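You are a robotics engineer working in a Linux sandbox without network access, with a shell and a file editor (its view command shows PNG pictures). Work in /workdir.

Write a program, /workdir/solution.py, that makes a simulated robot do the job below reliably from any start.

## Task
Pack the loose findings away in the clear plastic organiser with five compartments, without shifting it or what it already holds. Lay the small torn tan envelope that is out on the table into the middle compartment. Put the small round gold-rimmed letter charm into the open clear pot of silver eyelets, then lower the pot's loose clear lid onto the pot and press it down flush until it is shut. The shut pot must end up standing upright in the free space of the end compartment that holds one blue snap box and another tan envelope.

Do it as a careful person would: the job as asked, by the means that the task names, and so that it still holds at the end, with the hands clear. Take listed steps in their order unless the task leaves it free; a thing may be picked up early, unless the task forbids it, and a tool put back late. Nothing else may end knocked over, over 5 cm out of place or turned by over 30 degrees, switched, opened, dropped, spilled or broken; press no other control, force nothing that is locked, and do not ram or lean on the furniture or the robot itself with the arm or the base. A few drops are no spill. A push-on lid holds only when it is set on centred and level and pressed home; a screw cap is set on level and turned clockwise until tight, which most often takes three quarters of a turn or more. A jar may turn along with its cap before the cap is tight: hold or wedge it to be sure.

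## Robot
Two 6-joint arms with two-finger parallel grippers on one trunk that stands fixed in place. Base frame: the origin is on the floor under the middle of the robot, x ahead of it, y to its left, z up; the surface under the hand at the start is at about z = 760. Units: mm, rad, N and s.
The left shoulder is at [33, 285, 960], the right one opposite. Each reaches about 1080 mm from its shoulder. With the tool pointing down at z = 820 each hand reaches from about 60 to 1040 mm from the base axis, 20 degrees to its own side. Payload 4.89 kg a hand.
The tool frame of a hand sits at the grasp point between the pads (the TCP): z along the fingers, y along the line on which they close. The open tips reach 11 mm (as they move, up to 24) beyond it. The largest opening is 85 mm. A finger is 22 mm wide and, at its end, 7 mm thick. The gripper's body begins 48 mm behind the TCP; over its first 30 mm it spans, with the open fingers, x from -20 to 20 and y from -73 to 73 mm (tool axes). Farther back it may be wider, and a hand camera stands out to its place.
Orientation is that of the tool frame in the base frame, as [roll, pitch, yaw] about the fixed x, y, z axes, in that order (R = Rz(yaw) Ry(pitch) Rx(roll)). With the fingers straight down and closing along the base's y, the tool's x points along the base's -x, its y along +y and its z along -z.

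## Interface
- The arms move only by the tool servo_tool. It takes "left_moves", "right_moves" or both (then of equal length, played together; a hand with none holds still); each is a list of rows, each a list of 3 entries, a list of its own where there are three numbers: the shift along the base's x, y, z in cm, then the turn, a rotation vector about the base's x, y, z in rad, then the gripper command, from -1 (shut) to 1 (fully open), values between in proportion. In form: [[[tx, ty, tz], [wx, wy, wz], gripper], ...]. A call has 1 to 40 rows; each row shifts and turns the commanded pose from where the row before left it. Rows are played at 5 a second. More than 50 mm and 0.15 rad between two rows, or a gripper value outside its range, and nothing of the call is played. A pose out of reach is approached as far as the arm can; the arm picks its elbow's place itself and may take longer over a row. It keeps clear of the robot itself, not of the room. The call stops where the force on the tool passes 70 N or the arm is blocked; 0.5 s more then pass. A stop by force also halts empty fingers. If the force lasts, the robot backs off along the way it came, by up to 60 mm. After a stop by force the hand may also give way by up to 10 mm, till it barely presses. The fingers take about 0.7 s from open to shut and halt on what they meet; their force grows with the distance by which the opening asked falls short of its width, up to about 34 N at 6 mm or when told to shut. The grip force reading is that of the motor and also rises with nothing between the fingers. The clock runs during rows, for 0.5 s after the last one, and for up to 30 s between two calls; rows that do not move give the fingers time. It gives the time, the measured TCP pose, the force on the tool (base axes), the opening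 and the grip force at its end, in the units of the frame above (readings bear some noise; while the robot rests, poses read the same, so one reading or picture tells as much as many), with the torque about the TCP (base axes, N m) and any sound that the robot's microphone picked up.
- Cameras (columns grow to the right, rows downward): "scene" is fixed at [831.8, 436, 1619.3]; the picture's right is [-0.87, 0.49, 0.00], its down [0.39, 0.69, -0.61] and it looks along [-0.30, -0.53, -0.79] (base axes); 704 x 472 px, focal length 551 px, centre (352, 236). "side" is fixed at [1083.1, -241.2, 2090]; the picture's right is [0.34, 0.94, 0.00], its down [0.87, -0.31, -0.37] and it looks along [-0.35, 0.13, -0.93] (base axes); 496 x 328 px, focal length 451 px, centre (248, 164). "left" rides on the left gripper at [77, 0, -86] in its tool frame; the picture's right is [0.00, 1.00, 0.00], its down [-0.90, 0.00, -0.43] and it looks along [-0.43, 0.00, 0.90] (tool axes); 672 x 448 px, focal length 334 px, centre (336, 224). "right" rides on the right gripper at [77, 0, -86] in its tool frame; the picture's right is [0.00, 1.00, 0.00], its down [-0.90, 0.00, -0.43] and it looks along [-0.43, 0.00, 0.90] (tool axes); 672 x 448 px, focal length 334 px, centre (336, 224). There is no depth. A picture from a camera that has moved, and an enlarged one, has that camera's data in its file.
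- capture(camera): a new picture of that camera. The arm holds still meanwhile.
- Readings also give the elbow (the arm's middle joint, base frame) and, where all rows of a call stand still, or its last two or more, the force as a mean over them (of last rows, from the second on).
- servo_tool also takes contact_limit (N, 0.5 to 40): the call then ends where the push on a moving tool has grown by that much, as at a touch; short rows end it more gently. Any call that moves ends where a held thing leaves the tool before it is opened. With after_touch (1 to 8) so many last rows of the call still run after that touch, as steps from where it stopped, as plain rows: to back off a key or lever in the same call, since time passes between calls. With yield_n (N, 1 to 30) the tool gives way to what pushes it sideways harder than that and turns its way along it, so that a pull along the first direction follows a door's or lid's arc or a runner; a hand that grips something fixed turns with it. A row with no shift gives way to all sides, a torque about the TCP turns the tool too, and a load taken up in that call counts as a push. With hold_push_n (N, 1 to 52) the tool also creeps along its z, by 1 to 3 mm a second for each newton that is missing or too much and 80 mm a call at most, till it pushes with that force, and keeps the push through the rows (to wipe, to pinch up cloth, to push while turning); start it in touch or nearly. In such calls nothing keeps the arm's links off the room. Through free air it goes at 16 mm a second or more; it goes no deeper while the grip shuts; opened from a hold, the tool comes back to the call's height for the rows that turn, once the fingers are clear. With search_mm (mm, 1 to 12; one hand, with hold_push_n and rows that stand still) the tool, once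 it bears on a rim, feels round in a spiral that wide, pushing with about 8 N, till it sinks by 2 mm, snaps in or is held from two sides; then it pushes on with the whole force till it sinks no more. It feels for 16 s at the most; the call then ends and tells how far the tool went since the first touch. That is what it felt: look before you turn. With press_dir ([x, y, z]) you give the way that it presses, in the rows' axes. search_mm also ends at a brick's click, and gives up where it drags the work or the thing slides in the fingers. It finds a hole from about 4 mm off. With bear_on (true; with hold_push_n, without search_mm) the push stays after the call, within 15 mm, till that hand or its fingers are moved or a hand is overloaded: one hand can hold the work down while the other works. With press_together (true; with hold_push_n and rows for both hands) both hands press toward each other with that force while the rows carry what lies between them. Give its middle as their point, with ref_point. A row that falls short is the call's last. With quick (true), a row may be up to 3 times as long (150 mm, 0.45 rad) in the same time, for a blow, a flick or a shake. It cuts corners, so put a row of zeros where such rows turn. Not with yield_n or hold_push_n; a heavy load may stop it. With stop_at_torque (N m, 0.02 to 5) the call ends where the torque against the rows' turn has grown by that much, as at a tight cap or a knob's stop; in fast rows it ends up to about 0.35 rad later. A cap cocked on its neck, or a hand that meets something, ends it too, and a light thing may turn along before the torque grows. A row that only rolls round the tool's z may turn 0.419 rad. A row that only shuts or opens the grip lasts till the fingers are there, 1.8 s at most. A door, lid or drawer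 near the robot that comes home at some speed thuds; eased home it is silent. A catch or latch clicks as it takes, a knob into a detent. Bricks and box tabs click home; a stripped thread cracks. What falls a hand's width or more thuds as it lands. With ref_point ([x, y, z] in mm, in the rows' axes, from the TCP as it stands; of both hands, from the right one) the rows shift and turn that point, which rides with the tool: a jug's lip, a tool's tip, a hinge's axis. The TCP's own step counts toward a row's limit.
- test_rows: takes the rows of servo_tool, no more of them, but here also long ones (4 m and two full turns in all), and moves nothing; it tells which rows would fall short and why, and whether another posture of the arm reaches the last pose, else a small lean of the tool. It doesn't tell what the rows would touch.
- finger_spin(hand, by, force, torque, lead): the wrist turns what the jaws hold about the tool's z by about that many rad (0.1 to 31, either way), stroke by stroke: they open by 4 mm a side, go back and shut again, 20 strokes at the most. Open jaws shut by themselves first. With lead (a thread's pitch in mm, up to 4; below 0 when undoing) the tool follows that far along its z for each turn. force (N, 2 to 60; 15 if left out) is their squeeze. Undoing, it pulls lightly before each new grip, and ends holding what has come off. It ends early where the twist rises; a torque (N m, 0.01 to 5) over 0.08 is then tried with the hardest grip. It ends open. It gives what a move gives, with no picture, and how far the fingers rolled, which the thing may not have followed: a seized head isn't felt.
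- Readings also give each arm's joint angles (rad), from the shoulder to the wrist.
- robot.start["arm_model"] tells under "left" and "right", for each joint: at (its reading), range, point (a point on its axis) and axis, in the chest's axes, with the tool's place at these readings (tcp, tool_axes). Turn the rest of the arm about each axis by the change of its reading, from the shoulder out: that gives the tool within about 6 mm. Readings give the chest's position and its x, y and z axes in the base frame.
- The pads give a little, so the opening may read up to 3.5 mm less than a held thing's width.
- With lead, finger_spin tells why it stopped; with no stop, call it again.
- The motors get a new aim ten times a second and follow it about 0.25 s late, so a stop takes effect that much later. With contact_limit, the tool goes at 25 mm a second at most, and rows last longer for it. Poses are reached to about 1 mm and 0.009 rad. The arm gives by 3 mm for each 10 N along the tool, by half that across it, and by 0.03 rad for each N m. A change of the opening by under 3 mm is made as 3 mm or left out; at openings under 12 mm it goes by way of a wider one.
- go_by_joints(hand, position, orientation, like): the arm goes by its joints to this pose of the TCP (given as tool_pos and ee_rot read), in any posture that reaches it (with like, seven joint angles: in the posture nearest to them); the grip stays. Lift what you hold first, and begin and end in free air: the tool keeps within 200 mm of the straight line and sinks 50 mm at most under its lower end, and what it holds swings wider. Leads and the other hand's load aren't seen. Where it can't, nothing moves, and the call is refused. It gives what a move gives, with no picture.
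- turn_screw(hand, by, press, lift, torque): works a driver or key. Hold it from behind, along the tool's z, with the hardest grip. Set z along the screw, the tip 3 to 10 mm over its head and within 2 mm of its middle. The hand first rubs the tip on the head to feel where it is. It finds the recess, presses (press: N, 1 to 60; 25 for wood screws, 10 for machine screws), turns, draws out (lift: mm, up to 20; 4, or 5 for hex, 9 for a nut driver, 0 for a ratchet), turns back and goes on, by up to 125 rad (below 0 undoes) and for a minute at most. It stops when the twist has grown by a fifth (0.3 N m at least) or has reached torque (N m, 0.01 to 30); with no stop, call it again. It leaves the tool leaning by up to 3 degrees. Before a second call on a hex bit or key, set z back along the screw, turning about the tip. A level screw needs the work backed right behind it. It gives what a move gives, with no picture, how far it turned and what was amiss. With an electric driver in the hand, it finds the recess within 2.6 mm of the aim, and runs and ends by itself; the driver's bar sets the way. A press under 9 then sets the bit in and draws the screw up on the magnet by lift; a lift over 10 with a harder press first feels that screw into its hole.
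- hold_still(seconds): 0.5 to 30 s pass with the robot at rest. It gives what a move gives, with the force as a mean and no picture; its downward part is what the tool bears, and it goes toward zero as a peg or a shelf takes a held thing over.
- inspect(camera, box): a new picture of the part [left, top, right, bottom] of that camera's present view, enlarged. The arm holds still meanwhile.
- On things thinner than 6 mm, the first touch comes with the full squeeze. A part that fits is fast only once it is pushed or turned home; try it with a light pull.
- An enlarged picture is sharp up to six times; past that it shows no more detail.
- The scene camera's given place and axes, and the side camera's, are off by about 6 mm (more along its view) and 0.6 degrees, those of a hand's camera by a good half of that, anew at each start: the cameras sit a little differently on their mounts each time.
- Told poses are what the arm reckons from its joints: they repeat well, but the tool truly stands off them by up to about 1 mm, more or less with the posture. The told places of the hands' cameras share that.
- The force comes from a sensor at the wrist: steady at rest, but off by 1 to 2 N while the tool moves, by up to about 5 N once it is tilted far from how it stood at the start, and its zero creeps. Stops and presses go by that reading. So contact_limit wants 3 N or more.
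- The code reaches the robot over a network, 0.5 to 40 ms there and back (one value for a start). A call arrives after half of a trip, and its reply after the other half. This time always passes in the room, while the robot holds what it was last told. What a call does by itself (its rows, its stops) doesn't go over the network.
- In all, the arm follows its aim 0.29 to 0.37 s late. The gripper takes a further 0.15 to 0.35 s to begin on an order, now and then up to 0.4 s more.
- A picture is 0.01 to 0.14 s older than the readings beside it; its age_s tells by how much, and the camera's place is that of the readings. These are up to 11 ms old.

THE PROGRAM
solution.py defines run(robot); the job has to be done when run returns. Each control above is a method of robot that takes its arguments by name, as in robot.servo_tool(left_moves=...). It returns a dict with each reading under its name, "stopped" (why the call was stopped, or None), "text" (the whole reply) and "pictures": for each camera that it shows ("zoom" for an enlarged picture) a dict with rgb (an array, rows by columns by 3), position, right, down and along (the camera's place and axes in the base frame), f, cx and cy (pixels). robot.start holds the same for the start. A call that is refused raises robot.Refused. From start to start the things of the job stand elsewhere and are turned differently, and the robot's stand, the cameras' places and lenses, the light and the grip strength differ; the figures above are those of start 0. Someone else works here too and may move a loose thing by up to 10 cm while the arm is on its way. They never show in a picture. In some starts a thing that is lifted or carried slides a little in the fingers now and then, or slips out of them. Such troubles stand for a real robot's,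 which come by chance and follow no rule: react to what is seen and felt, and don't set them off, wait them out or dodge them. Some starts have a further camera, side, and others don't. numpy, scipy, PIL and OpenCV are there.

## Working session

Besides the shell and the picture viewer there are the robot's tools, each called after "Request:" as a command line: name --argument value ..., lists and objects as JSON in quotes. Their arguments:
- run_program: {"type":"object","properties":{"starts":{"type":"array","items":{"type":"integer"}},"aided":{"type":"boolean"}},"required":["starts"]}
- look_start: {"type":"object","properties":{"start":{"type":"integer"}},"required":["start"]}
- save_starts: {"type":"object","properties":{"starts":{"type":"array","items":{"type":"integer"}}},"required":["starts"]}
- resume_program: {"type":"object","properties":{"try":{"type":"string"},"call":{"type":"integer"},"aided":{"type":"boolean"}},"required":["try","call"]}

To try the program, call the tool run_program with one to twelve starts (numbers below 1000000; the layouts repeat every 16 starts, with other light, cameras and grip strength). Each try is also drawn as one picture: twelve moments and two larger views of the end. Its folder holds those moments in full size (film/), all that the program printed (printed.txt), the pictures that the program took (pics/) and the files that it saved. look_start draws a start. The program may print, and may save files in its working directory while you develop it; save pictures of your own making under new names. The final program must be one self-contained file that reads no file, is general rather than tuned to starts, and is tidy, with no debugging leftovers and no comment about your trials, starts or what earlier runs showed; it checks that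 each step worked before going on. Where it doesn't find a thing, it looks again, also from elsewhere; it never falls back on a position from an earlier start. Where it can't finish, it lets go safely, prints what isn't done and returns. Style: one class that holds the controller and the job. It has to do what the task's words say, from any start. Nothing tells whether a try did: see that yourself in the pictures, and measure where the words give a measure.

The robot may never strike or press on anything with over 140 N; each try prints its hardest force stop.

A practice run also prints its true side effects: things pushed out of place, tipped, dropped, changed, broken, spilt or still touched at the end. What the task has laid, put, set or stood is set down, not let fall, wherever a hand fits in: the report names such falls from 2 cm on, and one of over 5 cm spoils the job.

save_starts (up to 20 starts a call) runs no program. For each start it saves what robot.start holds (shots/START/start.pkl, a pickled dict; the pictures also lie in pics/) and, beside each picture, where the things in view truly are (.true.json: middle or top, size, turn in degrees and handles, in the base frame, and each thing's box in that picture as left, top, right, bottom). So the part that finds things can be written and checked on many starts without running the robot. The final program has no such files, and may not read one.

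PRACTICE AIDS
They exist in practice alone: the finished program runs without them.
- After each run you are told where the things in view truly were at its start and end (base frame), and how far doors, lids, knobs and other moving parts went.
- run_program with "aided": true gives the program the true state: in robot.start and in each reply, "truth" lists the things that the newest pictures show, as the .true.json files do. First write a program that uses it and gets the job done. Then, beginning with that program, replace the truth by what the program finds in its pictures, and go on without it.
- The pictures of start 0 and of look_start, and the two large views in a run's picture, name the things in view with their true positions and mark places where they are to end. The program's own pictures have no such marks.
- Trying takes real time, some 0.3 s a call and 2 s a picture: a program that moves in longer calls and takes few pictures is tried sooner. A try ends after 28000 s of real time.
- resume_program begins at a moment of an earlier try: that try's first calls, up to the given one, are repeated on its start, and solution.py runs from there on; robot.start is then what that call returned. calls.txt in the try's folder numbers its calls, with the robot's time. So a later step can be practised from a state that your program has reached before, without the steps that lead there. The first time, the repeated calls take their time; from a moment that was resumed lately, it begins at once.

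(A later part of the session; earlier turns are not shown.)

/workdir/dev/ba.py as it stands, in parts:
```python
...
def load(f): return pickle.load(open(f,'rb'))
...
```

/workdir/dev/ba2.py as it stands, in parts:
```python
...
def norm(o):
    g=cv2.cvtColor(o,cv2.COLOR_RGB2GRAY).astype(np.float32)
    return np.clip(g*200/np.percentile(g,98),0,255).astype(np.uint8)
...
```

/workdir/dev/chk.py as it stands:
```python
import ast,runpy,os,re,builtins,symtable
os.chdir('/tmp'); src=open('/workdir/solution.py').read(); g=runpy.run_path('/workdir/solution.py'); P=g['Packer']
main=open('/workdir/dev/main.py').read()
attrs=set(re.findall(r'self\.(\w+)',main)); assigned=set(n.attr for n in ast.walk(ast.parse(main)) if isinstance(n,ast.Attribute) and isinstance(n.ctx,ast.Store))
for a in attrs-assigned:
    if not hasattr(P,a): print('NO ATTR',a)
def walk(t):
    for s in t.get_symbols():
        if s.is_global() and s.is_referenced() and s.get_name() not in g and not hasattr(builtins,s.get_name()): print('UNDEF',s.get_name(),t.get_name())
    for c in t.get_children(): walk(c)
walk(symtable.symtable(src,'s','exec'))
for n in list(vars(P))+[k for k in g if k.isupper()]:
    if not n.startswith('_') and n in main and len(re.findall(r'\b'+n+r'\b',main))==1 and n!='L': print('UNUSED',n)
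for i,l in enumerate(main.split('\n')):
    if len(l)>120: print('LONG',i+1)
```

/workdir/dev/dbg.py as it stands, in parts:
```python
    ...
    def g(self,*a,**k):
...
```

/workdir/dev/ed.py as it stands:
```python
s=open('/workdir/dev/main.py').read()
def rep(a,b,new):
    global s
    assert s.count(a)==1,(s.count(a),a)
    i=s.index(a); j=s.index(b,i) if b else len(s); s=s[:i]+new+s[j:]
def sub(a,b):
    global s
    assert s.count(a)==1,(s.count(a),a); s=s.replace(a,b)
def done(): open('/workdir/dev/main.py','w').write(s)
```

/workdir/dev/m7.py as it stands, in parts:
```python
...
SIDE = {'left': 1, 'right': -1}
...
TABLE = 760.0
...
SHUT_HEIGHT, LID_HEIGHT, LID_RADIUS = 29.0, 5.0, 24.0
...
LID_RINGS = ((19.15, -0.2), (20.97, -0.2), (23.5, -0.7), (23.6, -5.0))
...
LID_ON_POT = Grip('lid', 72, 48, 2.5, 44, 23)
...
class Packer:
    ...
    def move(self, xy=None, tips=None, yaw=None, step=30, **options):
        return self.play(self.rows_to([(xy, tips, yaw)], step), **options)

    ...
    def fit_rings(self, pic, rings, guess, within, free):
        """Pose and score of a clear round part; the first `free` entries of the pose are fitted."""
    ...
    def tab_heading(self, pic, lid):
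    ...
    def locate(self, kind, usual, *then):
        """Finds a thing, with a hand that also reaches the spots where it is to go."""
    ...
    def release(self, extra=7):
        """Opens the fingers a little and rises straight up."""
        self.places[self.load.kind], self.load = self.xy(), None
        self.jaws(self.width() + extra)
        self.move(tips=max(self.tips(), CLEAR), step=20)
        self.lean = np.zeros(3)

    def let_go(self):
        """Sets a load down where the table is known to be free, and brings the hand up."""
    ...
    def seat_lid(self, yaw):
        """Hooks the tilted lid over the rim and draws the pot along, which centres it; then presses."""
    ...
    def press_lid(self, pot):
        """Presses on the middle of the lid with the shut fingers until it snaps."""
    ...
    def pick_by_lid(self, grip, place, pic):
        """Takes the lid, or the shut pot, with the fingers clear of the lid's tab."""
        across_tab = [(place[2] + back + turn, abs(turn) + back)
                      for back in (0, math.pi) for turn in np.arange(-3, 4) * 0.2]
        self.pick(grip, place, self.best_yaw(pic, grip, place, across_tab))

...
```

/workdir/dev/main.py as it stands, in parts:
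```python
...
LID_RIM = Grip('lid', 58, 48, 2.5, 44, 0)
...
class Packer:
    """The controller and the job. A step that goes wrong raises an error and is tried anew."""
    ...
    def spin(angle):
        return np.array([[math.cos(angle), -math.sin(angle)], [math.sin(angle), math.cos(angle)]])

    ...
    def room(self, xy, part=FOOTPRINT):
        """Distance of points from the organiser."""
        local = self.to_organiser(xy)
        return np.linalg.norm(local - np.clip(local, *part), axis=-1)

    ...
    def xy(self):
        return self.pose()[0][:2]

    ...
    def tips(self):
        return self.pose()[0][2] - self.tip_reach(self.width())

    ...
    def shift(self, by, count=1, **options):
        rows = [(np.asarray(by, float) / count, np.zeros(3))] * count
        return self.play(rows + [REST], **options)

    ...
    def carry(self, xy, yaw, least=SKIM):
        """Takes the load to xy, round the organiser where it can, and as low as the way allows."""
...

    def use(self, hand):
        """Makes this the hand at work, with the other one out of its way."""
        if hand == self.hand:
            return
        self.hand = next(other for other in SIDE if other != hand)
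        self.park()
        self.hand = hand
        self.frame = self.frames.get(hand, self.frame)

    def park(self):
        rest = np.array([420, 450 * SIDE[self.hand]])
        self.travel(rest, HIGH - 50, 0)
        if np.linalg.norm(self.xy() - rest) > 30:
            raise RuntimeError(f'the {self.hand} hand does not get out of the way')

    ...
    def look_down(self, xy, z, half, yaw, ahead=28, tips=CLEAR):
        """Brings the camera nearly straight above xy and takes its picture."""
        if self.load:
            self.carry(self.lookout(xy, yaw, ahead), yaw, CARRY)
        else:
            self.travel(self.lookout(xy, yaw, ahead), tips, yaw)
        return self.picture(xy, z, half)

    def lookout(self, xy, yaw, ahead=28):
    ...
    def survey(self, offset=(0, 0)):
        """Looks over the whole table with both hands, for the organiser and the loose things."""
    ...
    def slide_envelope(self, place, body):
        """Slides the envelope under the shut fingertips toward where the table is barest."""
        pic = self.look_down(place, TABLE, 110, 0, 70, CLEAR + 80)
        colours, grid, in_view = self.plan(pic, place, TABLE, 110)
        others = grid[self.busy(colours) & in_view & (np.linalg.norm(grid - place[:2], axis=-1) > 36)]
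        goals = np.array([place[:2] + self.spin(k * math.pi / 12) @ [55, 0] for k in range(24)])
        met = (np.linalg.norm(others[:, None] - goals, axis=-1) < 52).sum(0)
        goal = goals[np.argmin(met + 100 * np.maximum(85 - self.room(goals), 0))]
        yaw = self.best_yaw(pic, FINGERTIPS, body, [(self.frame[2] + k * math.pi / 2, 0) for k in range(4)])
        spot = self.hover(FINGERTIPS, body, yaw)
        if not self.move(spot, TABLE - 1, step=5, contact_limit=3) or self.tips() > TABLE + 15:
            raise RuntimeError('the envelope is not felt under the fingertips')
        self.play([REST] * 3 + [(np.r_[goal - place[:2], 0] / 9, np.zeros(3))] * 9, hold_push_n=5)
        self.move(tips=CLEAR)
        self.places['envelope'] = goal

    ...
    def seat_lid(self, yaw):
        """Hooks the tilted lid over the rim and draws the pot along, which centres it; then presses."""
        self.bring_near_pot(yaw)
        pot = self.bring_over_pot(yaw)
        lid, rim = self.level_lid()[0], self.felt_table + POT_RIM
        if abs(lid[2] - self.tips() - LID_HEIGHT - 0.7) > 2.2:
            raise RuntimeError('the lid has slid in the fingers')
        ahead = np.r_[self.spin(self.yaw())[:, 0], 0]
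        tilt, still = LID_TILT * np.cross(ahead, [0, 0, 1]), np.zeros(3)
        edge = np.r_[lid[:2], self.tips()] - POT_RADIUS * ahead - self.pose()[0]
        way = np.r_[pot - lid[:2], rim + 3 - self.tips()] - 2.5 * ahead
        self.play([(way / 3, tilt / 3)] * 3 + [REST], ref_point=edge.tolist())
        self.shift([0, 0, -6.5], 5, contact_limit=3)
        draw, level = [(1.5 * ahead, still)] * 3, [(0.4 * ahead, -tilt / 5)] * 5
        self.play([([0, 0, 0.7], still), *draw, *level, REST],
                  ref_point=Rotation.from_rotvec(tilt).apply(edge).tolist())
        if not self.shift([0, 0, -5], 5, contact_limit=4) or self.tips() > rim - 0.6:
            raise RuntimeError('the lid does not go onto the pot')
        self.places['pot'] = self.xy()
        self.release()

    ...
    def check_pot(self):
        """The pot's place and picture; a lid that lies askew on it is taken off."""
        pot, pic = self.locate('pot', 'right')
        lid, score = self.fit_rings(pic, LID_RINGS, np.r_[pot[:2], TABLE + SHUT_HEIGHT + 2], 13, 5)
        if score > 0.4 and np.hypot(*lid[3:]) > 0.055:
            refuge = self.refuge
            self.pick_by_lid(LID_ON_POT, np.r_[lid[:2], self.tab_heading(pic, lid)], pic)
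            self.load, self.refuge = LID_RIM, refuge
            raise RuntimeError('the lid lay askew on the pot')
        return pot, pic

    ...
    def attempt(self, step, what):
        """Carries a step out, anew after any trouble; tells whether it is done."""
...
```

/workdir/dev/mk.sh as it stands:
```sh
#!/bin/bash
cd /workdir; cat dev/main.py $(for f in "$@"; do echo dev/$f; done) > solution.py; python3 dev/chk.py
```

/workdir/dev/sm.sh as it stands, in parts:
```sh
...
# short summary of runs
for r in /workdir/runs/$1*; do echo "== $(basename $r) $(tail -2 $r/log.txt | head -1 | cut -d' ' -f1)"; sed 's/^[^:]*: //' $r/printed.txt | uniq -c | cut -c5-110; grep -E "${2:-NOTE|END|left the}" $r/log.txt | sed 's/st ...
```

Request:
resume_program --try "045_start112" --call 147 --aided true

```text
start 112: the program ran to its end; ended at 264 s after 9 calls; force stops 0; side effects: eyelet pot/cap is still touched; picture: runs/052_start112/film.png
truly, at the start (base frame, mm): torn envelope middle [640.0, 207.0, 765.0], turned -179.0 degrees; organiser third bay top [848.0, 49.0, 762.0], turned -90.0 degrees; letter charm middle [665.0, -416.0, 761.0], turned 137.0 degrees; eyelet pot middle [651.0, -109.0, 773.0], turned 40.0 degrees; organiser fifth bay top [848.0, -59.0, 762.0], turned -90.0 degrees; eyelet pot lid middle [653.0, -30.0, 762.0], turned -90.0 degrees; gem jar lid middle [779.0, 103.0, 782.0], turned -90.0 degrees; purple gem jar middle [792.0, 103.0, 782.0], turned -90.0 degrees; brad box middle [799.0, 162.0, 767.0], turned -90.0 degrees; topaz gem jar middle [812.0, 103.0, 782.0], turned -90.0 degrees; cream button middle [811.0, 162.0, 774.0], turned -70.0 degrees; maroon button middle [810.0, 181.0, 774.0], turned -70.0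 degrees; setting mat middle [830.0, -285.0, 761.0], turned -89.0 degrees; black button middle [821.0, 181.0, 773.0], turned -70.0 degrees; ribbon slide middle [807.0, 48.0, 763.0], turned -90.0 degrees; amber gem jar middle [832.0, 103.0, 782.0], turned -90.0 degrees
truly, at the end (base frame, mm): torn envelope middle [837.0, 50.0, 769.0], turned -89.0 degrees; organiser third bay top [848.0, 49.0, 762.0], turned -90.0 degrees; letter charm middle [658.0, -111.0, 774.0], turned 144.0 degrees; eyelet pot middle [659.0, -109.0, 774.0], turned 40.0 degrees; organiser fifth bay top [848.0, -59.0, 762.0], turned -90.0 degrees; eyelet pot lid middle [662.0, -109.0, 787.0], turned -92.0 degrees; gold star snap box middle [807.0, -5.0, 773.0], turned -91.0 degrees; pewter flower snap box middle [855.0, -62.0, 773.0], turned -90.0 degrees; ribbon slide middle [807.0, 48.0, 763.0], turned -90.0 degrees; bronze flower snap box middle [883.0, -5.0, 773.0], turned -90.0 degrees; gem jar lid middle [779.0, 103.0, 782.0], turned -90.0 degrees; bead organiser middle [851.0, 50.0, 787.0], turned -90.0 degrees; moonstone envelope middle [899.0, -61.0, 777.0], turned -90.0 degrees; setting mat middle [830.0, -285.0, 761.0], turned -89.0 degrees; purple gem jar middle [792.0, 103.0, 782.0], turned -90.0 degrees; topaz gem jar middle [812.0, 103.0, 782.0], turned -90.0 degrees
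truly, parts that move: yellow setter grip slides from 0 (shut) to 40 (open) mm: -0 at the start, -0 to -0 on the way, -0 at the end; teal setter grip slides from 0 (shut) to 40 (open) mm: -0 at the start, -0 to -0 on the way, -0 at the end; bead scale tare button slides from 0 (shut) to 2 (open) mm: -0 at the start, -0 to -0 on the way, -0 at the end
start [ 654.1 -108.9] 25.3 [-0.7, 0.0, 0.3] [-0.02, -0.11, 0.0] 48.0
yaw -0.0
[('eyelet pot', [655.0, -109.0, 773.0], 0), ('eyelet pot lid', [658.0, -109.0, 787.0], 1)]
hook [ 647.  -109.1] 27.1 [0.2, -0.3, 0.1] [0.03, 0.02, 0.02] 48.0
level [ 658.  -109.3] 25.1 [-1.2, -0.1, 2.0] [0.0, -0.19, -0.01] 48.0
test [ 658.2 -109.3] 25.2 [-0.8, 0.0, 0.6] [0.0, -0.12, 0.01] 48.0
[('eyelet pot', [659.0, -109.0, 774.0], 0), ('eyelet pot lid', [662.0, -109.0, 787.0], 1)]
```

```bash
cd /workdir && python3 - <<'E'
import glob,re,math
tr=lambda w: math.sqrt(57.5**2-(w/2-5.5)**2)-33.3
t=lambda s: float(re.search(r'\] ([\d.]+) w',s).group(1))
for f in sorted(glob.glob('runs/02[89]*/log.txt')+glob.glob('runs/03*/log.txt')):
    L=open(f).read().split('\n'); out=[]; felt=None
    for i,l in enumerate(L):
        if ' pick lid ' in l and '-> None' in l:
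            j=[x for x in L[i-6:i] if ' shift ->' in x]; g=[x for x in L[i-6:i] if 'jaws 44' in x]
            felt=t(j[-1])-(tr(48)-tr(58)) if j else None; gr=t(g[-1]) if g else 0
        if re.search(r'shift 5 ->',l) and felt and re.search(r'shift 5 ->',L[i-1]):
            out.append(f"{t(l)-felt:.1f}({gr-felt:.1f}){'' if 'jaws' in L[i+1] else 'F'}")
    if out: print(' '.join(out),end=' | ')
E
```

```text
25.5(0.5) | 22.0(0.4) | 25.2(0.4) | 25.4(0.3) | 24.8(0.3)F | 25.1(0.3) | 25.3(0.4) | 24.9(0.2) | 25.1(0.2) | 25.0(0.5) | 21.6(0.1) 24.9(0.4) | 24.8(0.2) | 25.1(0.5) | 25.2(0.4) | 25.5(0.4) | 24.8(0.4) | 24.9(0.4)F | 25.1(0.5) | 26.8(0.4)F 25.3(0.5) | 25.0(0.4) | 25.4(0.5) | 24.8(0.3) | 
```

```bash
cd /workdir && python3 - <<'E'
import sys; sys.path.insert(0,'dev')
from ed import *
sub('''        self.shift([0, 0, -6.5], 5, contact_limit=3)
''','''        self.shift([0, 0, -6.5], 5, contact_limit=3)
        on_rim = self.tips()
''')
sub("or self.tips() > rim - 0.6:","or self.tips() > on_rim - 0.9:")
sub('''            refuge = self.refuge
''','')
sub("self.load, self.refuge = LID_RIM, refuge","self.load = LID_RIM")
sub('''        if self.load:
            self.carry(self.refuge, self.refuge[2])
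''','''        if self.load:
            pot = self.places.get('pot')
            if self.load.kind != 'pot' and pot is not None and np.linalg.norm(self.refuge[:2] - pot[:2]) < 60:
                self.refuge[:2] = self.barest(pot, 80, self.clutter)
            self.carry(self.refuge, self.refuge[2])
''')
sub('''        goals = np.array([place[:2] + self.spin(k * math.pi / 12) @ [55, 0] for k in range(24)])
        met = (np.linalg.norm(others[:, None] - goals, axis=-1) < 52).sum(0)
        goal = goals[np.argmin(met + 100 * np.maximum(85 - self.room(goals), 0))]
''','''        goal = self.barest(place, 55, others)
''')
sub('''    def use(self, hand):''','''    def barest(self, xy, distance, clutter):
        """The spot at this distance from xy that is freest of clutter and clear of the organiser."""
        spots = np.array([xy[:2] + self.spin(k * math.pi / 12) @ [distance, 0] for k in range(24)])
        met = (np.linalg.norm(clutter[:, None] - spots, axis=-1) < 52).sum(0)
        return spots[np.argmin(met + 100 * np.maximum(85 - self.room(spots), 0))]

    def use(self, hand):''')
done()
E
awk 'length>110' dev/main.py; cat > dev/x6.py <<'E'

_ch=Packer.check_pot
def run(robot):
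    p=Packer(robot); p.survey(); L('clutter',len(p.clutter))
    # force the take-off path once, and the lid-came-off path once
    n=[0]
    _fr=Packer.fit_rings
    def fr(self,pic,rings,guess,within,free):
        r=_fr(self,pic,rings,guess,within,free)
        if within==13 and r[1]>0.4 and n[0]==0: n[0]=1; r[0][3]=0.1
        return r
    Packer.fit_rings=fr
    L('SHUT',p.attempt(p.shut_pot,'shut')); L('STOW',p.attempt(p.stow_pot,'stow')); p.park()
E
dev/mk.sh dbg.py x6.py
```

```text
(no output)
```

Request:
run_program --starts '[11,1,15]' --aided true

```text
start 11: the program ran to its end; ended at 236 s after 145 calls; force stops 0; side effects: none; picture: runs/053_start11/film.png
truly, at the start (base frame, mm): torn envelope middle [460.0, 310.0, 765.0], turned 64.0 degrees; organiser third bay top [798.0, 149.0, 762.0], turned -90.0 degrees; letter charm middle [687.0, 39.0, 761.0], turned 151.0 degrees; eyelet pot middle [478.0, 116.0, 773.0], turned 30.0 degrees; organiser fifth bay top [798.0, 41.0, 762.0], turned -90.0 degrees; eyelet pot lid middle [603.0, 70.0, 762.0], turned -90.0 degrees; setting mat middle [780.0, -185.0, 761.0], turned -89.0 degrees; pewter flower snap box middle [805.0, 38.0, 773.0], turned -90.0 degrees; gold star snap box middle [757.0, 95.0, 773.0], turned -91.0 degrees; brass button middle [736.0, 275.0, 774.0], turned -70.0 degrees; navy button middle [737.0, 261.0, 774.0], turned -70.0 degrees; gem jar lid middle [729.0, 203.0, 782.0], turned -90.0 degrees; green button middle [749.0, 282.0, 774.0], turned -70.0 degrees; moonstone envelope middle [849.0, 39.0, 777.0], turned -90.0 degrees; maroon button middle [760.0, 281.0, 774.0], turned -70.0 degrees; purple gem jar middle [742.0, 203.0, 782.0], turned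 -90.0 degrees
truly, at the end (base frame, mm): torn envelope middle [460.0, 310.0, 765.0], turned 64.0 degrees; organiser third bay top [798.0, 149.0, 762.0], turned -90.0 degrees; letter charm middle [687.0, 39.0, 761.0], turned 151.0 degrees; eyelet pot middle [745.0, 42.0, 775.0], turned 28.0 degrees; organiser fifth bay top [798.0, 41.0, 762.0], turned -90.0 degrees
truly, parts that move: teal setter grip slides from 0 (shut) to 40 (open) mm: -0 at the start, -0 to -0 on the way, -0 at the end; yellow setter grip slides from 0 (shut) to 40 (open) mm: -0 at the start, -0 to -0 on the way, -0 at the end; organiser lid turns from 0 (shut) to 144 (open) degrees: 144.1 at the start, 144.1 to 144.1 on the way, 144.1 at the end; red setter grip slides from 0 (shut) to 40 (open) mm: -0 at the start, -0 to -0 on the way, -0 at the end
shut: the lid does not go onto the pot
shut: the lid lay askew on the pot

start 1: the program ran to its end; ended at 236 s after 140 calls; force stops 0; side effects: none; picture: runs/053_start1/film.png
truly, at the start (base frame, mm): torn envelope middle [489.0, 112.0, 765.0], turned -169.0 degrees; organiser third bay top [798.0, 99.0, 762.0], turned -90.0 degrees; letter charm middle [458.0, -351.0, 761.0], turned 69.0 degrees; eyelet pot middle [669.0, -41.0, 773.0], turned -94.0 degrees; organiser fifth bay top [798.0, -9.0, 762.0], turned -90.0 degrees; gem jar lid middle [729.0, 153.0, 782.0], turned -90.0 degrees; eyelet pot lid middle [603.0, 20.0, 762.0], turned -90.0 degrees; purple gem jar middle [742.0, 153.0, 782.0], turned -90.0 degrees; jet button middle [728.0, 233.0, 773.0], turned -70.0 degrees; navy button middle [737.0, 211.0, 774.0], turned -70.0 degrees; brass button middle [736.0, 225.0, 774.0], turned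 -70.0 degrees; topaz gem jar middle [762.0, 153.0, 782.0], turned -90.0 degrees; green button middle [749.0, 232.0, 774.0], turned -70.0 degrees; cream button middle [761.0, 212.0, 774.0], turned -70.0 degrees; brad box middle [749.0, 212.0, 767.0], turned -90.0 degrees; maroon button middle [760.0, 232.0, 774.0], turned -70.0 degrees
truly, at the end (base frame, mm): torn envelope middle [489.0, 112.0, 765.0], turned -169.0 degrees; organiser third bay top [798.0, 99.0, 762.0], turned -90.0 degrees; letter charm middle [458.0, -351.0, 761.0], turned 69.0 degrees; eyelet pot middle [746.0, -8.0, 775.0], turned -92.0 degrees; organiser fifth bay top [798.0, -9.0, 762.0], turned -90.0 degrees
truly, parts that move: yellow setter grip slides from 0 (shut) to 40 (open) mm: -0 at the start, -0 to -0 on the way, -0 at the end; teal setter grip slides from 0 (shut) to 40 (open) mm: -0 at the start, -0 to -0 on the way, -0 at the end; red setter grip slides from 0 (shut) to 40 (open) mm: -0 at the start, -0 to -0 on the way, -0 at the end; organiser lid turns from 0 (shut) to 144 (open) degrees: 144.1 at the start, 144.1 to 144.1 on the way, 144.1 at the end
shut: the lid lay askew on the pot

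start 15: the program ran to its end; ended at 253 s after 144 calls; force stops 0; side effects: none; picture: runs/053_start15/film.png
truly, at the start (base frame, mm): torn envelope middle [544.0, 99.0, 765.0], turned 133.0 degrees; organiser third bay top [748.0, 99.0, 762.0], turned -90.0 degrees; letter charm middle [498.0, -359.0, 761.0], turned -93.0 degrees; eyelet pot middle [413.0, -111.0, 773.0], turned 25.0 degrees; organiser fifth bay top [748.0, -9.0, 762.0], turned -90.0 degrees; gem jar lid middle [679.0, 153.0, 782.0], turned -90.0 degrees; purple gem jar middle [692.0, 153.0, 782.0], turned -90.0 degrees; topaz gem jar middle [712.0, 153.0, 782.0], turned -90.0 degrees; eyelet pot lid middle [553.0, 20.0, 762.0], turned -90.0 degrees; green button middle [699.0, 232.0, 774.0], turned -70.0 degrees; cream button middle [711.0, 212.0, 774.0], turned -70.0 degrees; brad box middle [700.0, 212.0, 767.0], turned -90.0 degrees; maroon button middle [710.0, 231.0, 774.0], turned -70.0 degrees; amber gem jar middle [732.0, 153.0, 782.0], turned -90.0 degrees; black button middle [721.0, 231.0, 773.0], turned -70.0 degrees; ribbon slide middle [707.0, 98.0, 763.0], turned -90.0 degrees
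truly, at the end (base frame, mm): torn envelope middle [544.0, 99.0, 765.0], turned 133.0 degrees; organiser third bay top [748.0, 99.0, 762.0], turned -90.0 degrees; letter charm middle [498.0, -359.0, 761.0], turned -93.0 degrees; eyelet pot middle [696.0, -9.0, 775.0], turned 22.0 degrees; organiser fifth bay top [748.0, -9.0, 762.0], turned -90.0 degrees
truly, parts that move: yellow setter grip slides from 0 (shut) to 40 (open) mm: -0 at the start, -0 to -0 on the way, -0 at the end; organiser lid turns from 0 (shut) to 144 (open) degrees: 144.1 at the start, 144.1 to 144.1 on the way, 144.1 at the end; red setter grip slides from 0 (shut) to 40 (open) mm: -0 at the start, -0 to -0 on the way, -0 at the end; teal setter grip slides from 0 (shut) to 40 (open) mm: -0 at the start, -0 to -0 on the way, -0 at the end
shut: the lid lay askew on the pot
```

```bash
cd /workdir && for s in 11 1 15; do echo == $s; grep -E "clutter|locate|shift 5|release|RAISED|SHUT|STOW|TEXT" runs/053_start$s/log.txt | sed 's/ right.*->//; s/ w .*//' | cut -c1-80; done
```

```text
== 11
clutter 352523
79s locate pot ([476.96 115.30 nan] .)
88s locate lid ([599.41 69.53 0.035] .)
110s shift 5 -> False [470.30 116.60] 786.64
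114s shift 5 -> True [481.80 116.40] 786.44
120s release -> None
124s locate pot ([541.22 89.92 0.000] .)
138s check_pot RAISED RuntimeError('the lid lay askew on the pot')
147s release -> None
148s locate pot ([543.35 89.43 nan] .)
153s locate lid ([541.87 9.40 0.000] .)
174s shift 5 -> False [537.30 91.10] 787.14
178s shift 5 -> True [547.80 90.60] 785.14
181s release -> None
182s locate pot ([547.54 90.12 0.035] .)
195s TEXT [548.60 90.70] 787.86 heard: snap
SHUT True
205s locate pot ([548.22 90.83 0.035] .)
230s release 6 -> None
STOW True
== 1
clutter 342083
80s locate pot ([668.20 -41.54 nan] .)
90s locate lid ([599.82 19.51 0.035] .)
113s shift 5 -> False [661.20 -40.40] 787.46
117s shift 5 -> True [672.80 -40.10] 785.16
120s release -> None
121s locate pot ([672.86 -40.50 0.000] .)
136s check_pot RAISED RuntimeError('the lid lay askew on the pot')
146s release -> None
147s locate pot ([671.62 -41.34 nan] .)
152s locate lid ([631.94 29.40 0.000] .)
174s shift 5 -> False [664.80 -40.30] 787.76
178s shift 5 -> True [675.80 -40.50] 785.46
181s release -> None
182s locate pot ([674.91 -40.78 0.000] .)
193s TEXT [675.90 -41.10] 788.26 heard: snap
SHUT True
202s locate pot ([675.67 -40.48 0.000] .)
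229s release 6 -> None
STOW True
== 15
clutter 300848
83s locate pot ([411.67 -110.79 nan] .)
92s locate lid ([549.33 20.10 0.035] .)
117s shift 5 -> False [405.00 -110.10] 787.36
120s shift 5 -> True [416.10 -110.60] 785.06
124s release -> None
125s locate pot ([416.42 -110.32 0.000] .)
140s check_pot RAISED RuntimeError('the lid lay askew on the pot')
150s release -> None
152s locate pot ([415.28 -111.03 nan] .)
157s locate lid ([496.08 -109.60 0.000] .)
179s shift 5 -> False [408.40 -110.70] 787.56
183s shift 5 -> True [419.50 -111.30] 785.06
186s release -> None
188s locate pot ([419.31 -110.98 0.035] .)
202s TEXT [419.90 -110.20] 788.16 heard: snap
SHUT True
214s locate pot ([419.94 -110.81 0.035] .)
245s release 6 -> None
STOW True
```

```bash
cd /workdir && cat > dev/x7.py <<'E'

def run(robot):
    p=Packer(robot); p.survey()
    rec=[]
    _sh=Packer.shift
    def sh(self,*a,**k):
        r=_sh(self,*a,**k); rec.append((r,round(self.tips()-760,1))); return r
    Packer.shift=sh
    for k,dz in enumerate(DZ):
        try:
            p.let_go()
            pot,pic=p.locate('pot','right')
            if math.isnan(pot[2]):
                p.pick_by_lid(LID_RIM,*p.locate('lid','right',pot)); felt=p.felt_table; gr=p.tips(); p.felt_table+=dz
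                try: p.seat_lid(p.frame[2]); ok='ok'
                except RuntimeError as e:
                    ok=str(e)[:22]
                    if 'not go' not in ok: raise
                    p.places['pot']=p.xy(); p.release()
                pot,pic=p.locate('pot','right')
                lid,score=p.fit_rings(pic,LID_RINGS,np.r_[pot[:2],TABLE+SHUT_HEIGHT+2],6,5)
                T=[(t.get('tilt'),t['centre'][2]) for t in robot.inspect(camera='right',box=[226,200,446,347]).get('truth',[]) if t['name']=='eyelet pot lid']
                L('SEAT dz',dz,'felt',felt-760,rec[-2],rec[-1],ok,'slope',lid[3:],lid[2]-760,T,'SNAP' if p.snapped else '')
                if p.snapped: break
            lid,score=p.fit_rings(pic,LID_RINGS,np.r_[pot[:2],TABLE+SHUT_HEIGHT+2],6,5)
            p.pick_by_lid(LID_ON_POT,np.r_[lid[:2],p.tab_heading(pic,lid)],pic); p.load=LID_RIM
        except RuntimeError as e: L('ERR',str(e))
    p.let_go(); p.park()
DZ=[1.5,1,0.5,2,0,1.5,1,0.5,2,0,-0.5,1,0.5,-0.5,-1,-1]
E
dev/mk.sh dbg.py x7.py
```

```text
(no output)
```

Request:
run_program --starts '[11,13,18]' --aided true

```text
start 11: the program ran to its end; ended at 528 s after 394 calls; force stops 0; side effects: none; picture: runs/054_start11/film.png
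truly, at the start (base frame, mm): torn envelope middle [460.0, 310.0, 765.0], turned 64.0 degrees; organiser third bay top [798.0, 149.0, 762.0], turned -90.0 degrees; letter charm middle [687.0, 39.0, 761.0], turned 151.0 degrees; eyelet pot middle [478.0, 116.0, 773.0], turned 30.0 degrees; organiser fifth bay top [798.0, 41.0, 762.0], turned -90.0 degrees; eyelet pot lid middle [603.0, 70.0, 762.0], turned -90.0 degrees; setting mat middle [780.0, -185.0, 761.0], turned -89.0 degrees; pewter flower snap box middle [805.0, 38.0, 773.0], turned -90.0 degrees; gold star snap box middle [757.0, 95.0, 773.0], turned -91.0 degrees; brass button middle [736.0, 275.0, 774.0], turned -70.0 degrees; navy button middle [737.0, 261.0, 774.0], turned -70.0 degrees; gem jar lid middle [729.0, 203.0, 782.0], turned -90.0 degrees; green button middle [749.0, 282.0, 774.0], turned -70.0 degrees; moonstone envelope middle [849.0, 39.0, 777.0], turned -90.0 degrees; maroon button middle [760.0, 281.0, 774.0], turned -70.0 degrees; purple gem jar middle [742.0, 203.0, 782.0], turned -90.0 degrees
truly, at the end (base frame, mm): torn envelope middle [460.0, 310.0, 765.0], turned 64.0 degrees; organiser third bay top [798.0, 149.0, 762.0], turned -90.0 degrees; letter charm middle [687.0, 39.0, 761.0], turned 151.0 degrees; eyelet pot middle [585.0, 11.0, 773.0], turned 29.0 degrees; organiser fifth bay top [798.0, 41.0, 762.0], turned -90.0 degrees
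truly, parts that move: teal setter grip slides from 0 (shut) to 40 (open) mm: -0 at the start, -0 to -0 on the way, -0 at the end; yellow setter grip slides from 0 (shut) to 40 (open) mm: -0 at the start, -0 to -0 on the way, -0 at the end; organiser lid turns from 0 (shut) to 144 (open) degrees: 144.1 at the start, 144.1 to 144.1 on the way, 144.1 at the end; red setter grip slides from 0 (shut) to 40 (open) mm: -0 at the start, -0 to -0 on the way, -0 at the end

start 13: the program ran to its end; ended at 940 s after 644 calls; force stops 0; side effects: none; picture: runs/054_start13/film.png
truly, at the start (base frame, mm): torn envelope middle [476.0, -11.0, 765.0], turned 38.0 degrees; organiser third bay top [798.0, 99.0, 762.0], turned -90.0 degrees; letter charm middle [613.0, -314.0, 761.0], turned -83.0 degrees; eyelet pot middle [490.0, -186.0, 773.0], turned 70.0 degrees; organiser fifth bay top [798.0, -9.0, 762.0], turned -90.0 degrees; gem jar lid middle [729.0, 153.0, 782.0], turned -90.0 degrees; purple gem jar middle [742.0, 153.0, 782.0], turned -90.0 degrees; green button middle [749.0, 232.0, 774.0], turned -70.0 degrees; maroon button middle [760.0, 231.0, 774.0], turned -70.0 degrees; cream button middle [761.0, 212.0, 774.0], turned -70.0 degrees; topaz gem jar middle [762.0, 153.0, 782.0], turned -90.0 degrees; brad box middle [750.0, 212.0, 767.0], turned -90.0 degrees; black button middle [771.0, 231.0, 773.0], turned -70.0 degrees; amber gem jar middle [782.0, 153.0, 782.0], turned -90.0 degrees; eyelet pot lid middle [603.0, 20.0, 762.0], turned -90.0 degrees; eyelet dish middle [800.0, -430.0, 772.0], turned -90.0 degrees
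truly, at the end (base frame, mm): torn envelope middle [476.0, -11.0, 765.0], turned 38.0 degrees; organiser third bay top [798.0, 99.0, 762.0], turned -90.0 degrees; letter charm middle [613.0, -314.0, 761.0], turned -83.0 degrees; eyelet pot middle [637.0, -113.0, 773.0], turned 83.0 degrees; organiser fifth bay top [798.0, -9.0, 762.0], turned -90.0 degrees
truly, parts that move: yellow setter grip slides from 0 (shut) to 40 (open) mm: -0 at the start, -0 to -0 on the way, -0 at the end; teal setter grip slides from 0 (shut) to 40 (open) mm: -0 at the start, -0 to -0 on the way, -0 at the end; red setter grip slides from 0 (shut) to 40 (open) mm: -0 at the start, -0 to -0 on the way, -0 at the end; organiser lid turns from 0 (shut) to 144 (open) degrees: 144.1 at the start, 144.1 to 144.1 on the way, 144.1 at the end

start 18: the program ran to its end; ended at 962 s after 680 calls; force stops 0; side effects: none; picture: runs/054_start18/film.png
truly, at the start (base frame, mm): torn envelope middle [482.0, 39.0, 765.0], turned 165.0 degrees; organiser third bay top [748.0, 49.0, 762.0], turned -90.0 degrees; letter charm middle [437.0, -176.0, 761.0], turned 97.0 degrees; eyelet pot middle [415.0, -224.0, 773.0], turned 90.0 degrees; organiser fifth bay top [748.0, -59.0, 762.0], turned -90.0 degrees; gem jar lid middle [679.0, 103.0, 782.0], turned -90.0 degrees; brass button middle [686.0, 175.0, 774.0], turned -70.0 degrees; navy button middle [687.0, 161.0, 774.0], turned -70.0 degrees; green button middle [699.0, 182.0, 774.0], turned -70.0 degrees; purple gem jar middle [692.0, 103.0, 782.0], turned -90.0 degrees; maroon button middle [710.0, 181.0, 774.0], turned -70.0 degrees; cream button middle [711.0, 162.0, 774.0], turned -70.0 degrees; brad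 box middle [699.0, 162.0, 767.0], turned -90.0 degrees; topaz gem jar middle [712.0, 103.0, 782.0], turned -90.0 degrees; black button middle [721.0, 181.0, 773.0], turned -70.0 degrees; amber gem jar middle [732.0, 103.0, 782.0], turned -90.0 degrees
truly, at the end (base frame, mm): torn envelope middle [482.0, 39.0, 765.0], turned 165.0 degrees; organiser third bay top [748.0, 49.0, 762.0], turned -90.0 degrees; letter charm middle [437.0, -176.0, 761.0], turned 97.0 degrees; eyelet pot middle [474.0, -228.0, 773.0], turned 88.0 degrees; organiser fifth bay top [748.0, -59.0, 762.0], turned -90.0 degrees; eyelet pot lid middle [556.0, -228.0, 762.0], turned -92.0 degrees; press lever middle [801.0, 540.0, 902.0], turned to -48.0 degrees (shut -48.0, open 1.0)
truly, parts that move: press lever turns from -48 (shut) to 1 (open) degrees: -48 at the start, -48 to -48 on the way, -48 at the end; yellow setter grip slides from 0 (shut) to 40 (open) mm: -0 at the start, -0 to -0 on the way, -0 at the end; organiser lid turns from 0 (shut) to 144 (open) degrees: 144.1 at the start, 144.1 to 144.1 on the way, 144.1 at the end; red setter grip slides from 0 (shut) to 40 (open) mm: -0 at the start, -0 to -0 on the way, -0 at the end; teal setter grip slides from 0 (shut) to 40 (open) mm: -0 at the start, -0 to -0 on the way, -0 at the end
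```

```bash
cd /workdir && for s in 11 13 18; do echo == $s; grep -E "^SEAT|^ERR" runs/054_start$s/log.txt | cut -c6-130 | sed 's/the lid does not go on/FAIL/; s/False/F/g; s/True/T/g; s/0 / /g'; done
```

```text
== 11
dz 1.5 felt -0.73 (F 28.60) (T 25.10) ok slope [0.019 0.001] 30.62 (( 787.00)) 
== 13
dz 1.5 felt -0.75 (F 27.70) (T 25.10) ok slope [0.004 -0.004] 30.43 (( 787.00)) 
dz 1 felt -0.22 (F 28.60) (T 24.90) ok slope [0.003 -0.015] 30.46 (( 787.00)) 
dz 0.5 felt -0.72 (F 27.20) (T 24.70) ok slope [0.007 -0.010] 30.35 (( 787.00)) 
dz 2 felt -0.92 (F 28.50) (T 24.90) ok slope [0.00 -0.011] 30.47 (( 787.00)) 
dz  felt -0.72 (F 27.10) (T 24.80) ok slope [0.003 -0.011] 30.46 (( 787.00)) 
dz 1.5 felt -0.62 (F 28.30) (T 24.90) ok slope [0.011 -0.012] 30.34 (( 787.00)) 
dz 1 felt -0.92 (F 28.20) (T 24.80) ok slope [0.008 -0.016] 30.45 (( 787.00)) 
dz 0.5 felt -0.42 (F 27.00) (T 24.90) ok slope [0.008 -0.008] 30.39 (( 787.00)) 
dz 2 felt -0.72 (F 28.50) (T 24.90) ok slope [0.011 -0.007] 30.45 (( 787.00)) 
dz  felt -0.82 (F 26.80) (T 25.00) ok slope [0.01 -0.013] 30.34 (( 787.00)) 
dz -0.5 felt -0.82 (T 26.90) (T 24.70) ok slope [0.006 -0.010] 30.44 (( 787.00)) 
dz 0.5 felt -0.12 (F 27.70) (T 24.90) ok slope [-0.001 -0.007] 30.61 (( 787.00)) 
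dz -0.5 felt -0.62 (F 26.90) (T 25.90) ok slope [0.081 0.002] 31.85 ((4 789.00)) 
dz -1 felt -0.72 (T 26.80) (T 24.90) ok slope [0.008 -0.013] 30.37 (( 787.00)) 
== 18
dz 1.5 felt -0.65 (F 27.80) (T 25.10) ok slope [0.015 -0.006] 30.85 (( 787.00)) 
dz 1 felt -0.55 (F 27.20) (T 25.20) ok slope [0.012 -0.010] 30.91 (( 787.00)) 
dz 0.5 felt -0.55 (F 27.10) (T 25.10) ok slope [0.006 0.006] 31.37 (( 787.00)) 
dz 2 felt -0.66 (F 29.40) (T 25.20) ok slope [0.008 -0.001] 31.07 (( 787.00)) 
dz  felt -0.76 (T 28.40) (T 25.00) ok slope [0.008 0.006] 31.19 (( 787.00)) 
dz 1.5 felt -0.56 (F 27.70) (T 25.20) ok slope [0.007 -0.013] 31.45 (( 787.00)) 
dz 1 felt -0.46 (F 28.10) (T 25.10) ok slope [0.005 -0.013] 31.1 (( 787.00)) 
dz 0.5 felt -0.76 (T 28.30) (T 25.10) ok slope [0.01 -0.012] 31.25 (( 787.00)) 
dz 2 felt -0.46 (F 29.20) (T 25.20) ok slope [0.013 -0.011] 31.05 (( 787.00)) 
dz  felt -0.46 (F 27.40) (T 25.20) ok slope [0.007 -0.012] 31.15 (( 787.00)) 
dz -0.5 felt -0.55 (T 28.70) (T 25.10) ok slope [0.009 -0.016] 31.04 (( 787.00)) 
dz 1 felt -0.46 (F 27.80) (T 25.30) ok slope [0.011 -0.011] 31.19 (( 787.00)) 
dz 0.5 felt -0.66 (F 27.80) (T 25.20) ok slope [0.007 -0.013] 31.34 (( 787.00)) 
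dz -0.5 felt -0.66 (T 27.10) (T 25.10) ok slope [0.007 -0.015] 31.09 (( 787.00)) 
dz -1 felt -0.46 (T 27.40) (T 25.10) ok slope [0.01 -0.009] 30.88 (( 787.00)) 
dz -1 felt -0.66 (T 27.10) (T 25.00) ok slope [0.012 0.008] 30.98 (( 787.00)) 
```

```bash
cd /workdir && cat > dev/x8.py <<'E'

def run(robot):
    pics={h:robot.capture(camera=h)['pictures'][h] for h in SIDE}
    st=dict(robot.hold_still(seconds=0.5)); st['pictures']=pics
    st['arm_model']={h:{'point':[[60,420*SIDE[h],0]]} for h in SIDE}; st['chest position']=[0,0,960]
    robot.start=st
    self=Packer(robot); self.hand='right'
    def tr():
        o=robot.capture(camera='right')
        T={t['name']:t for t in o.get('truth',[]) if 'eyelet pot' in t['name']}
        print([(n,t['centre'],t.get('tilt')) for n,t in T.items()]); return T
    pot=np.array(tr()['eyelet pot']['centre'][:2])
    self.press_lid(pot); print('snapped',self.snapped); self.move(pot+[49,0]); tr()
E
dev/mk.sh dbg.py x8.py; grep -n "SEAT" runs/054_start13/log.txt | sed -n 13p | cut -c1-40; awk '/SEAT/{n++} n==12 && /locate pot/{print}' runs/054_start13/log.txt | cut -c1-60; python3 - <<'E'
import glob
# map pictures to inspect calls in 123
c=[l.split() for l in open('/workdir/runs/051_start123/calls.txt') if 'inspect' in l]
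p=sorted(int(f.split('/')[-1][:3]) for f in glob.glob('/workdir/runs/051_start123/pics/*_zoom.png'))
print([(a,b[0],b[1]) for a,b in zip(p,c) if 150<=a<=183])
E
```

```text
527:SEAT dz -0.50 felt -0.62 (False 26.9
797s locate pot right -> ([607.33 -191.37 nan] .)
829s locate pot right -> ([611.89 -191.51 0.000] .)
[(150, '126', '235.1'), (151, '127', '235.3'), (163, '137', '251.1'), (165, '139', '252.4'), (167, '141', '253.6'), (168, '142', '253.8'), (182, '155', '275.9'), (183, '156', '276.1')]
```

```bash
cd /workdir && cat dev/mk.sh && wc -l dev/main.py && grep -n "def " dev/main.py | head -150
```

```text
#!/bin/bash
cd /workdir; cat dev/main.py $(for f in "$@"; do echo dev/$f; done) > solution.py; python3 dev/chk.py
1032 dev/main.py
81:    def __init__(self, robot):
110:    def spin(angle):
114:    def wrap(angle, period=2 * math.pi):
118:    def tip_reach(width):
123:    def peak(profile):
129:    def from_organiser(self, local):
132:    def to_organiser(self, xy):
135:    def room(self, xy, part=FOOTPRINT):
140:    def accessible(self, xy):
146:    def pose(self, hand=None):
151:    def xy(self):
154:    def yaw(self):
158:    def width(self):
161:    def gripping(self):
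164:    def tips(self):
167:    def play(self, rows, **options):
186:    def rows_to(self, legs, step):
204:    def move(self, xy=None, tips=None, yaw=None, step=30, **options):
207:    def downward(self, yaw):
211:    def shift(self, by, count=1, **options):
215:    def settle(self, xy, slack, heading=0.0):
224:    def jaws(self, opening):
228:    def ceiling(self, xy):
232:    def travel(self, xy, tips, yaw):
242:    def carry(self, xy, yaw, least=SKIM):
261:    def bare(self, way, margin):
268:    def barest(self, xy, distance, clutter):
274:    def use(self, hand):
283:    def park(self):
289:    def choose_hand(self, usual, *spots):
300:    def mounted(pic, mount):
307:    def project(pic, points):
312:    def on_level(pic, pixels, z):
317:    def picture(self, xy, z, half):
331:    def look_down(self, xy, z, half, yaw, ahead=28, tips=CLEAR):
339:    def lookout(self, xy, yaw, ahead=28):
342:    def plan(self, pic, xy, z, half, scale=1.0, yaw=0.0):
360:    def warmth(colours):
363:    def tan(self, colours):
368:    def busy(colours):
374:    def sectors(values, inner, outer, count=8):
382:    def likeness(self, kind, colours):
404:    def best_spot(self, pic, kind, xy, z, within):
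413:    def fit_envelope(self, pic, xy, z):
428:    def line_picture(self, pic, point, blur):
432:    def line_scores(self, pic, grey, points, poses):
442:    def ring_points(rings, count=120):
449:    def fit_rings(self, pic, rings, guess, within, free):
469:    def tab_heading(self, pic, lid):
479:    def recognise(self, pic, kind, xy):
500:    def spot_organiser(self, pic, xy, half, headings):
523:    def fit_box(self, pic, frame):
546:    def calibrate(self):
568:        def misses(values):
582:    def measure_gap(self):
601:    def scan(self, xy):
607:    def candidates(self, views, kind):
623:    def survey(self, offset=(0, 0)):
641:    def examine(self, kind, xy, tips):
660:    def guesses(self, kind):
673:    def locate(self, kind, usual, *then):
690:    def wall_room(self, grip, xy, yaw):
696:    def crowding(self, pic, grip, place, yaw):
706:    def best_yaw(self, pic, grip, place, options):
712:    def hover(self, grip, xy, yaw, roll=0.0):
726:    def pick(self, grip, xy, yaw, roll=0.0):
752:    def release(self, extra=7):
759:    def let_go(self):
772:    def held_lid(self):
782:    def level_lid(self, slope=(0, 0)):
795:    def bring_near_pot(self, yaw):
799:    def bring_over_pot(self, yaw):
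816:    def envelope_in_bay(self):
825:    def slide_envelope(self, place, body):
839:    def pick_envelope(self):
853:    def stow_envelope(self):
877:    def charm_in_pot(self):
881:    def drop_in_charm(self):
893:    def seat_lid(self, yaw):
915:    def press_lid(self, pot):
927:    def pick_by_lid(self, grip, place, pic):
933:    def check_pot(self):
943:    def shut_pot(self):
956:    def pot_in_bay(self):
962:    def stow_pot(self):
1001:    def attempt(self, step, what):
1016:    def run(self):
1031:def run(robot):
```

```bash
cd /workdir && cat dev/x8.py && cat dev/ed.py && diff dev/main.py dev/good_051.py
```

```text
def run(robot):
    pics={h:robot.capture(camera=h)['pictures'][h] for h in SIDE}
    st=dict(robot.hold_still(seconds=0.5)); st['pictures']=pics
    st['arm_model']={h:{'point':[[60,420*SIDE[h],0]]} for h in SIDE}; st['chest position']=[0,0,960]
    robot.start=st
    self=Packer(robot); self.hand='right'
    def tr():
        o=robot.capture(camera='right')
        T={t['name']:t for t in o.get('truth',[]) if 'eyelet pot' in t['name']}
        print([(n,t['centre'],t.get('tilt')) for n,t in T.items()]); return T
    pot=np.array(tr()['eyelet pot']['centre'][:2])
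    self.press_lid(pot); print('snapped',self.snapped); self.move(pot+[49,0]); tr()
s=open('/workdir/dev/main.py').read()
def rep(a,b,new):
    global s
    assert s.count(a)==1,(s.count(a),a)
    i=s.index(a); j=s.index(b,i) if b else len(s); s=s[:i]+new+s[j:]
def sub(a,b):
    global s
    assert s.count(a)==1,(s.count(a),a); s=s.replace(a,b)
def done(): open('/workdir/dev/main.py','w').write(s)
268,273d267
<     def barest(self, xy, distance, clutter):
<         """The spot at this distance from xy that is freest of clutter and clear of the organiser."""
<         spots = np.array([xy[:2] + self.spin(k * math.pi / 12) @ [distance, 0] for k in range(24)])
<         met = (np.linalg.norm(clutter[:, None] - spots, axis=-1) < 52).sum(0)
<         return spots[np.argmin(met + 100 * np.maximum(85 - self.room(spots), 0))]
< 
763,765d756
<             pot = self.places.get('pot')
<             if self.load.kind != 'pot' and pot is not None and np.linalg.norm(self.refuge[:2] - pot[:2]) < 60:
<                 self.refuge[:2] = self.barest(pot, 80, self.clutter)
830c821,823
<         goal = self.barest(place, 55, others)
---
>         goals = np.array([place[:2] + self.spin(k * math.pi / 12) @ [55, 0] for k in range(24)])
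>         met = (np.linalg.norm(others[:, None] - goals, axis=-1) < 52).sum(0)
>         goal = goals[np.argmin(met + 100 * np.maximum(85 - self.room(goals), 0))]
906d898
<         on_rim = self.tips()
910c902
<         if not self.shift([0, 0, -5], 5, contact_limit=4) or self.tips() > on_rim - 0.9:
---
>         if not self.shift([0, 0, -5], 5, contact_limit=4) or self.tips() > rim - 0.6:
937a930
>             refuge = self.refuge
939c932
<             self.load = LID_RIM
---
>             self.load, self.refuge = LID_RIM, refuge
```

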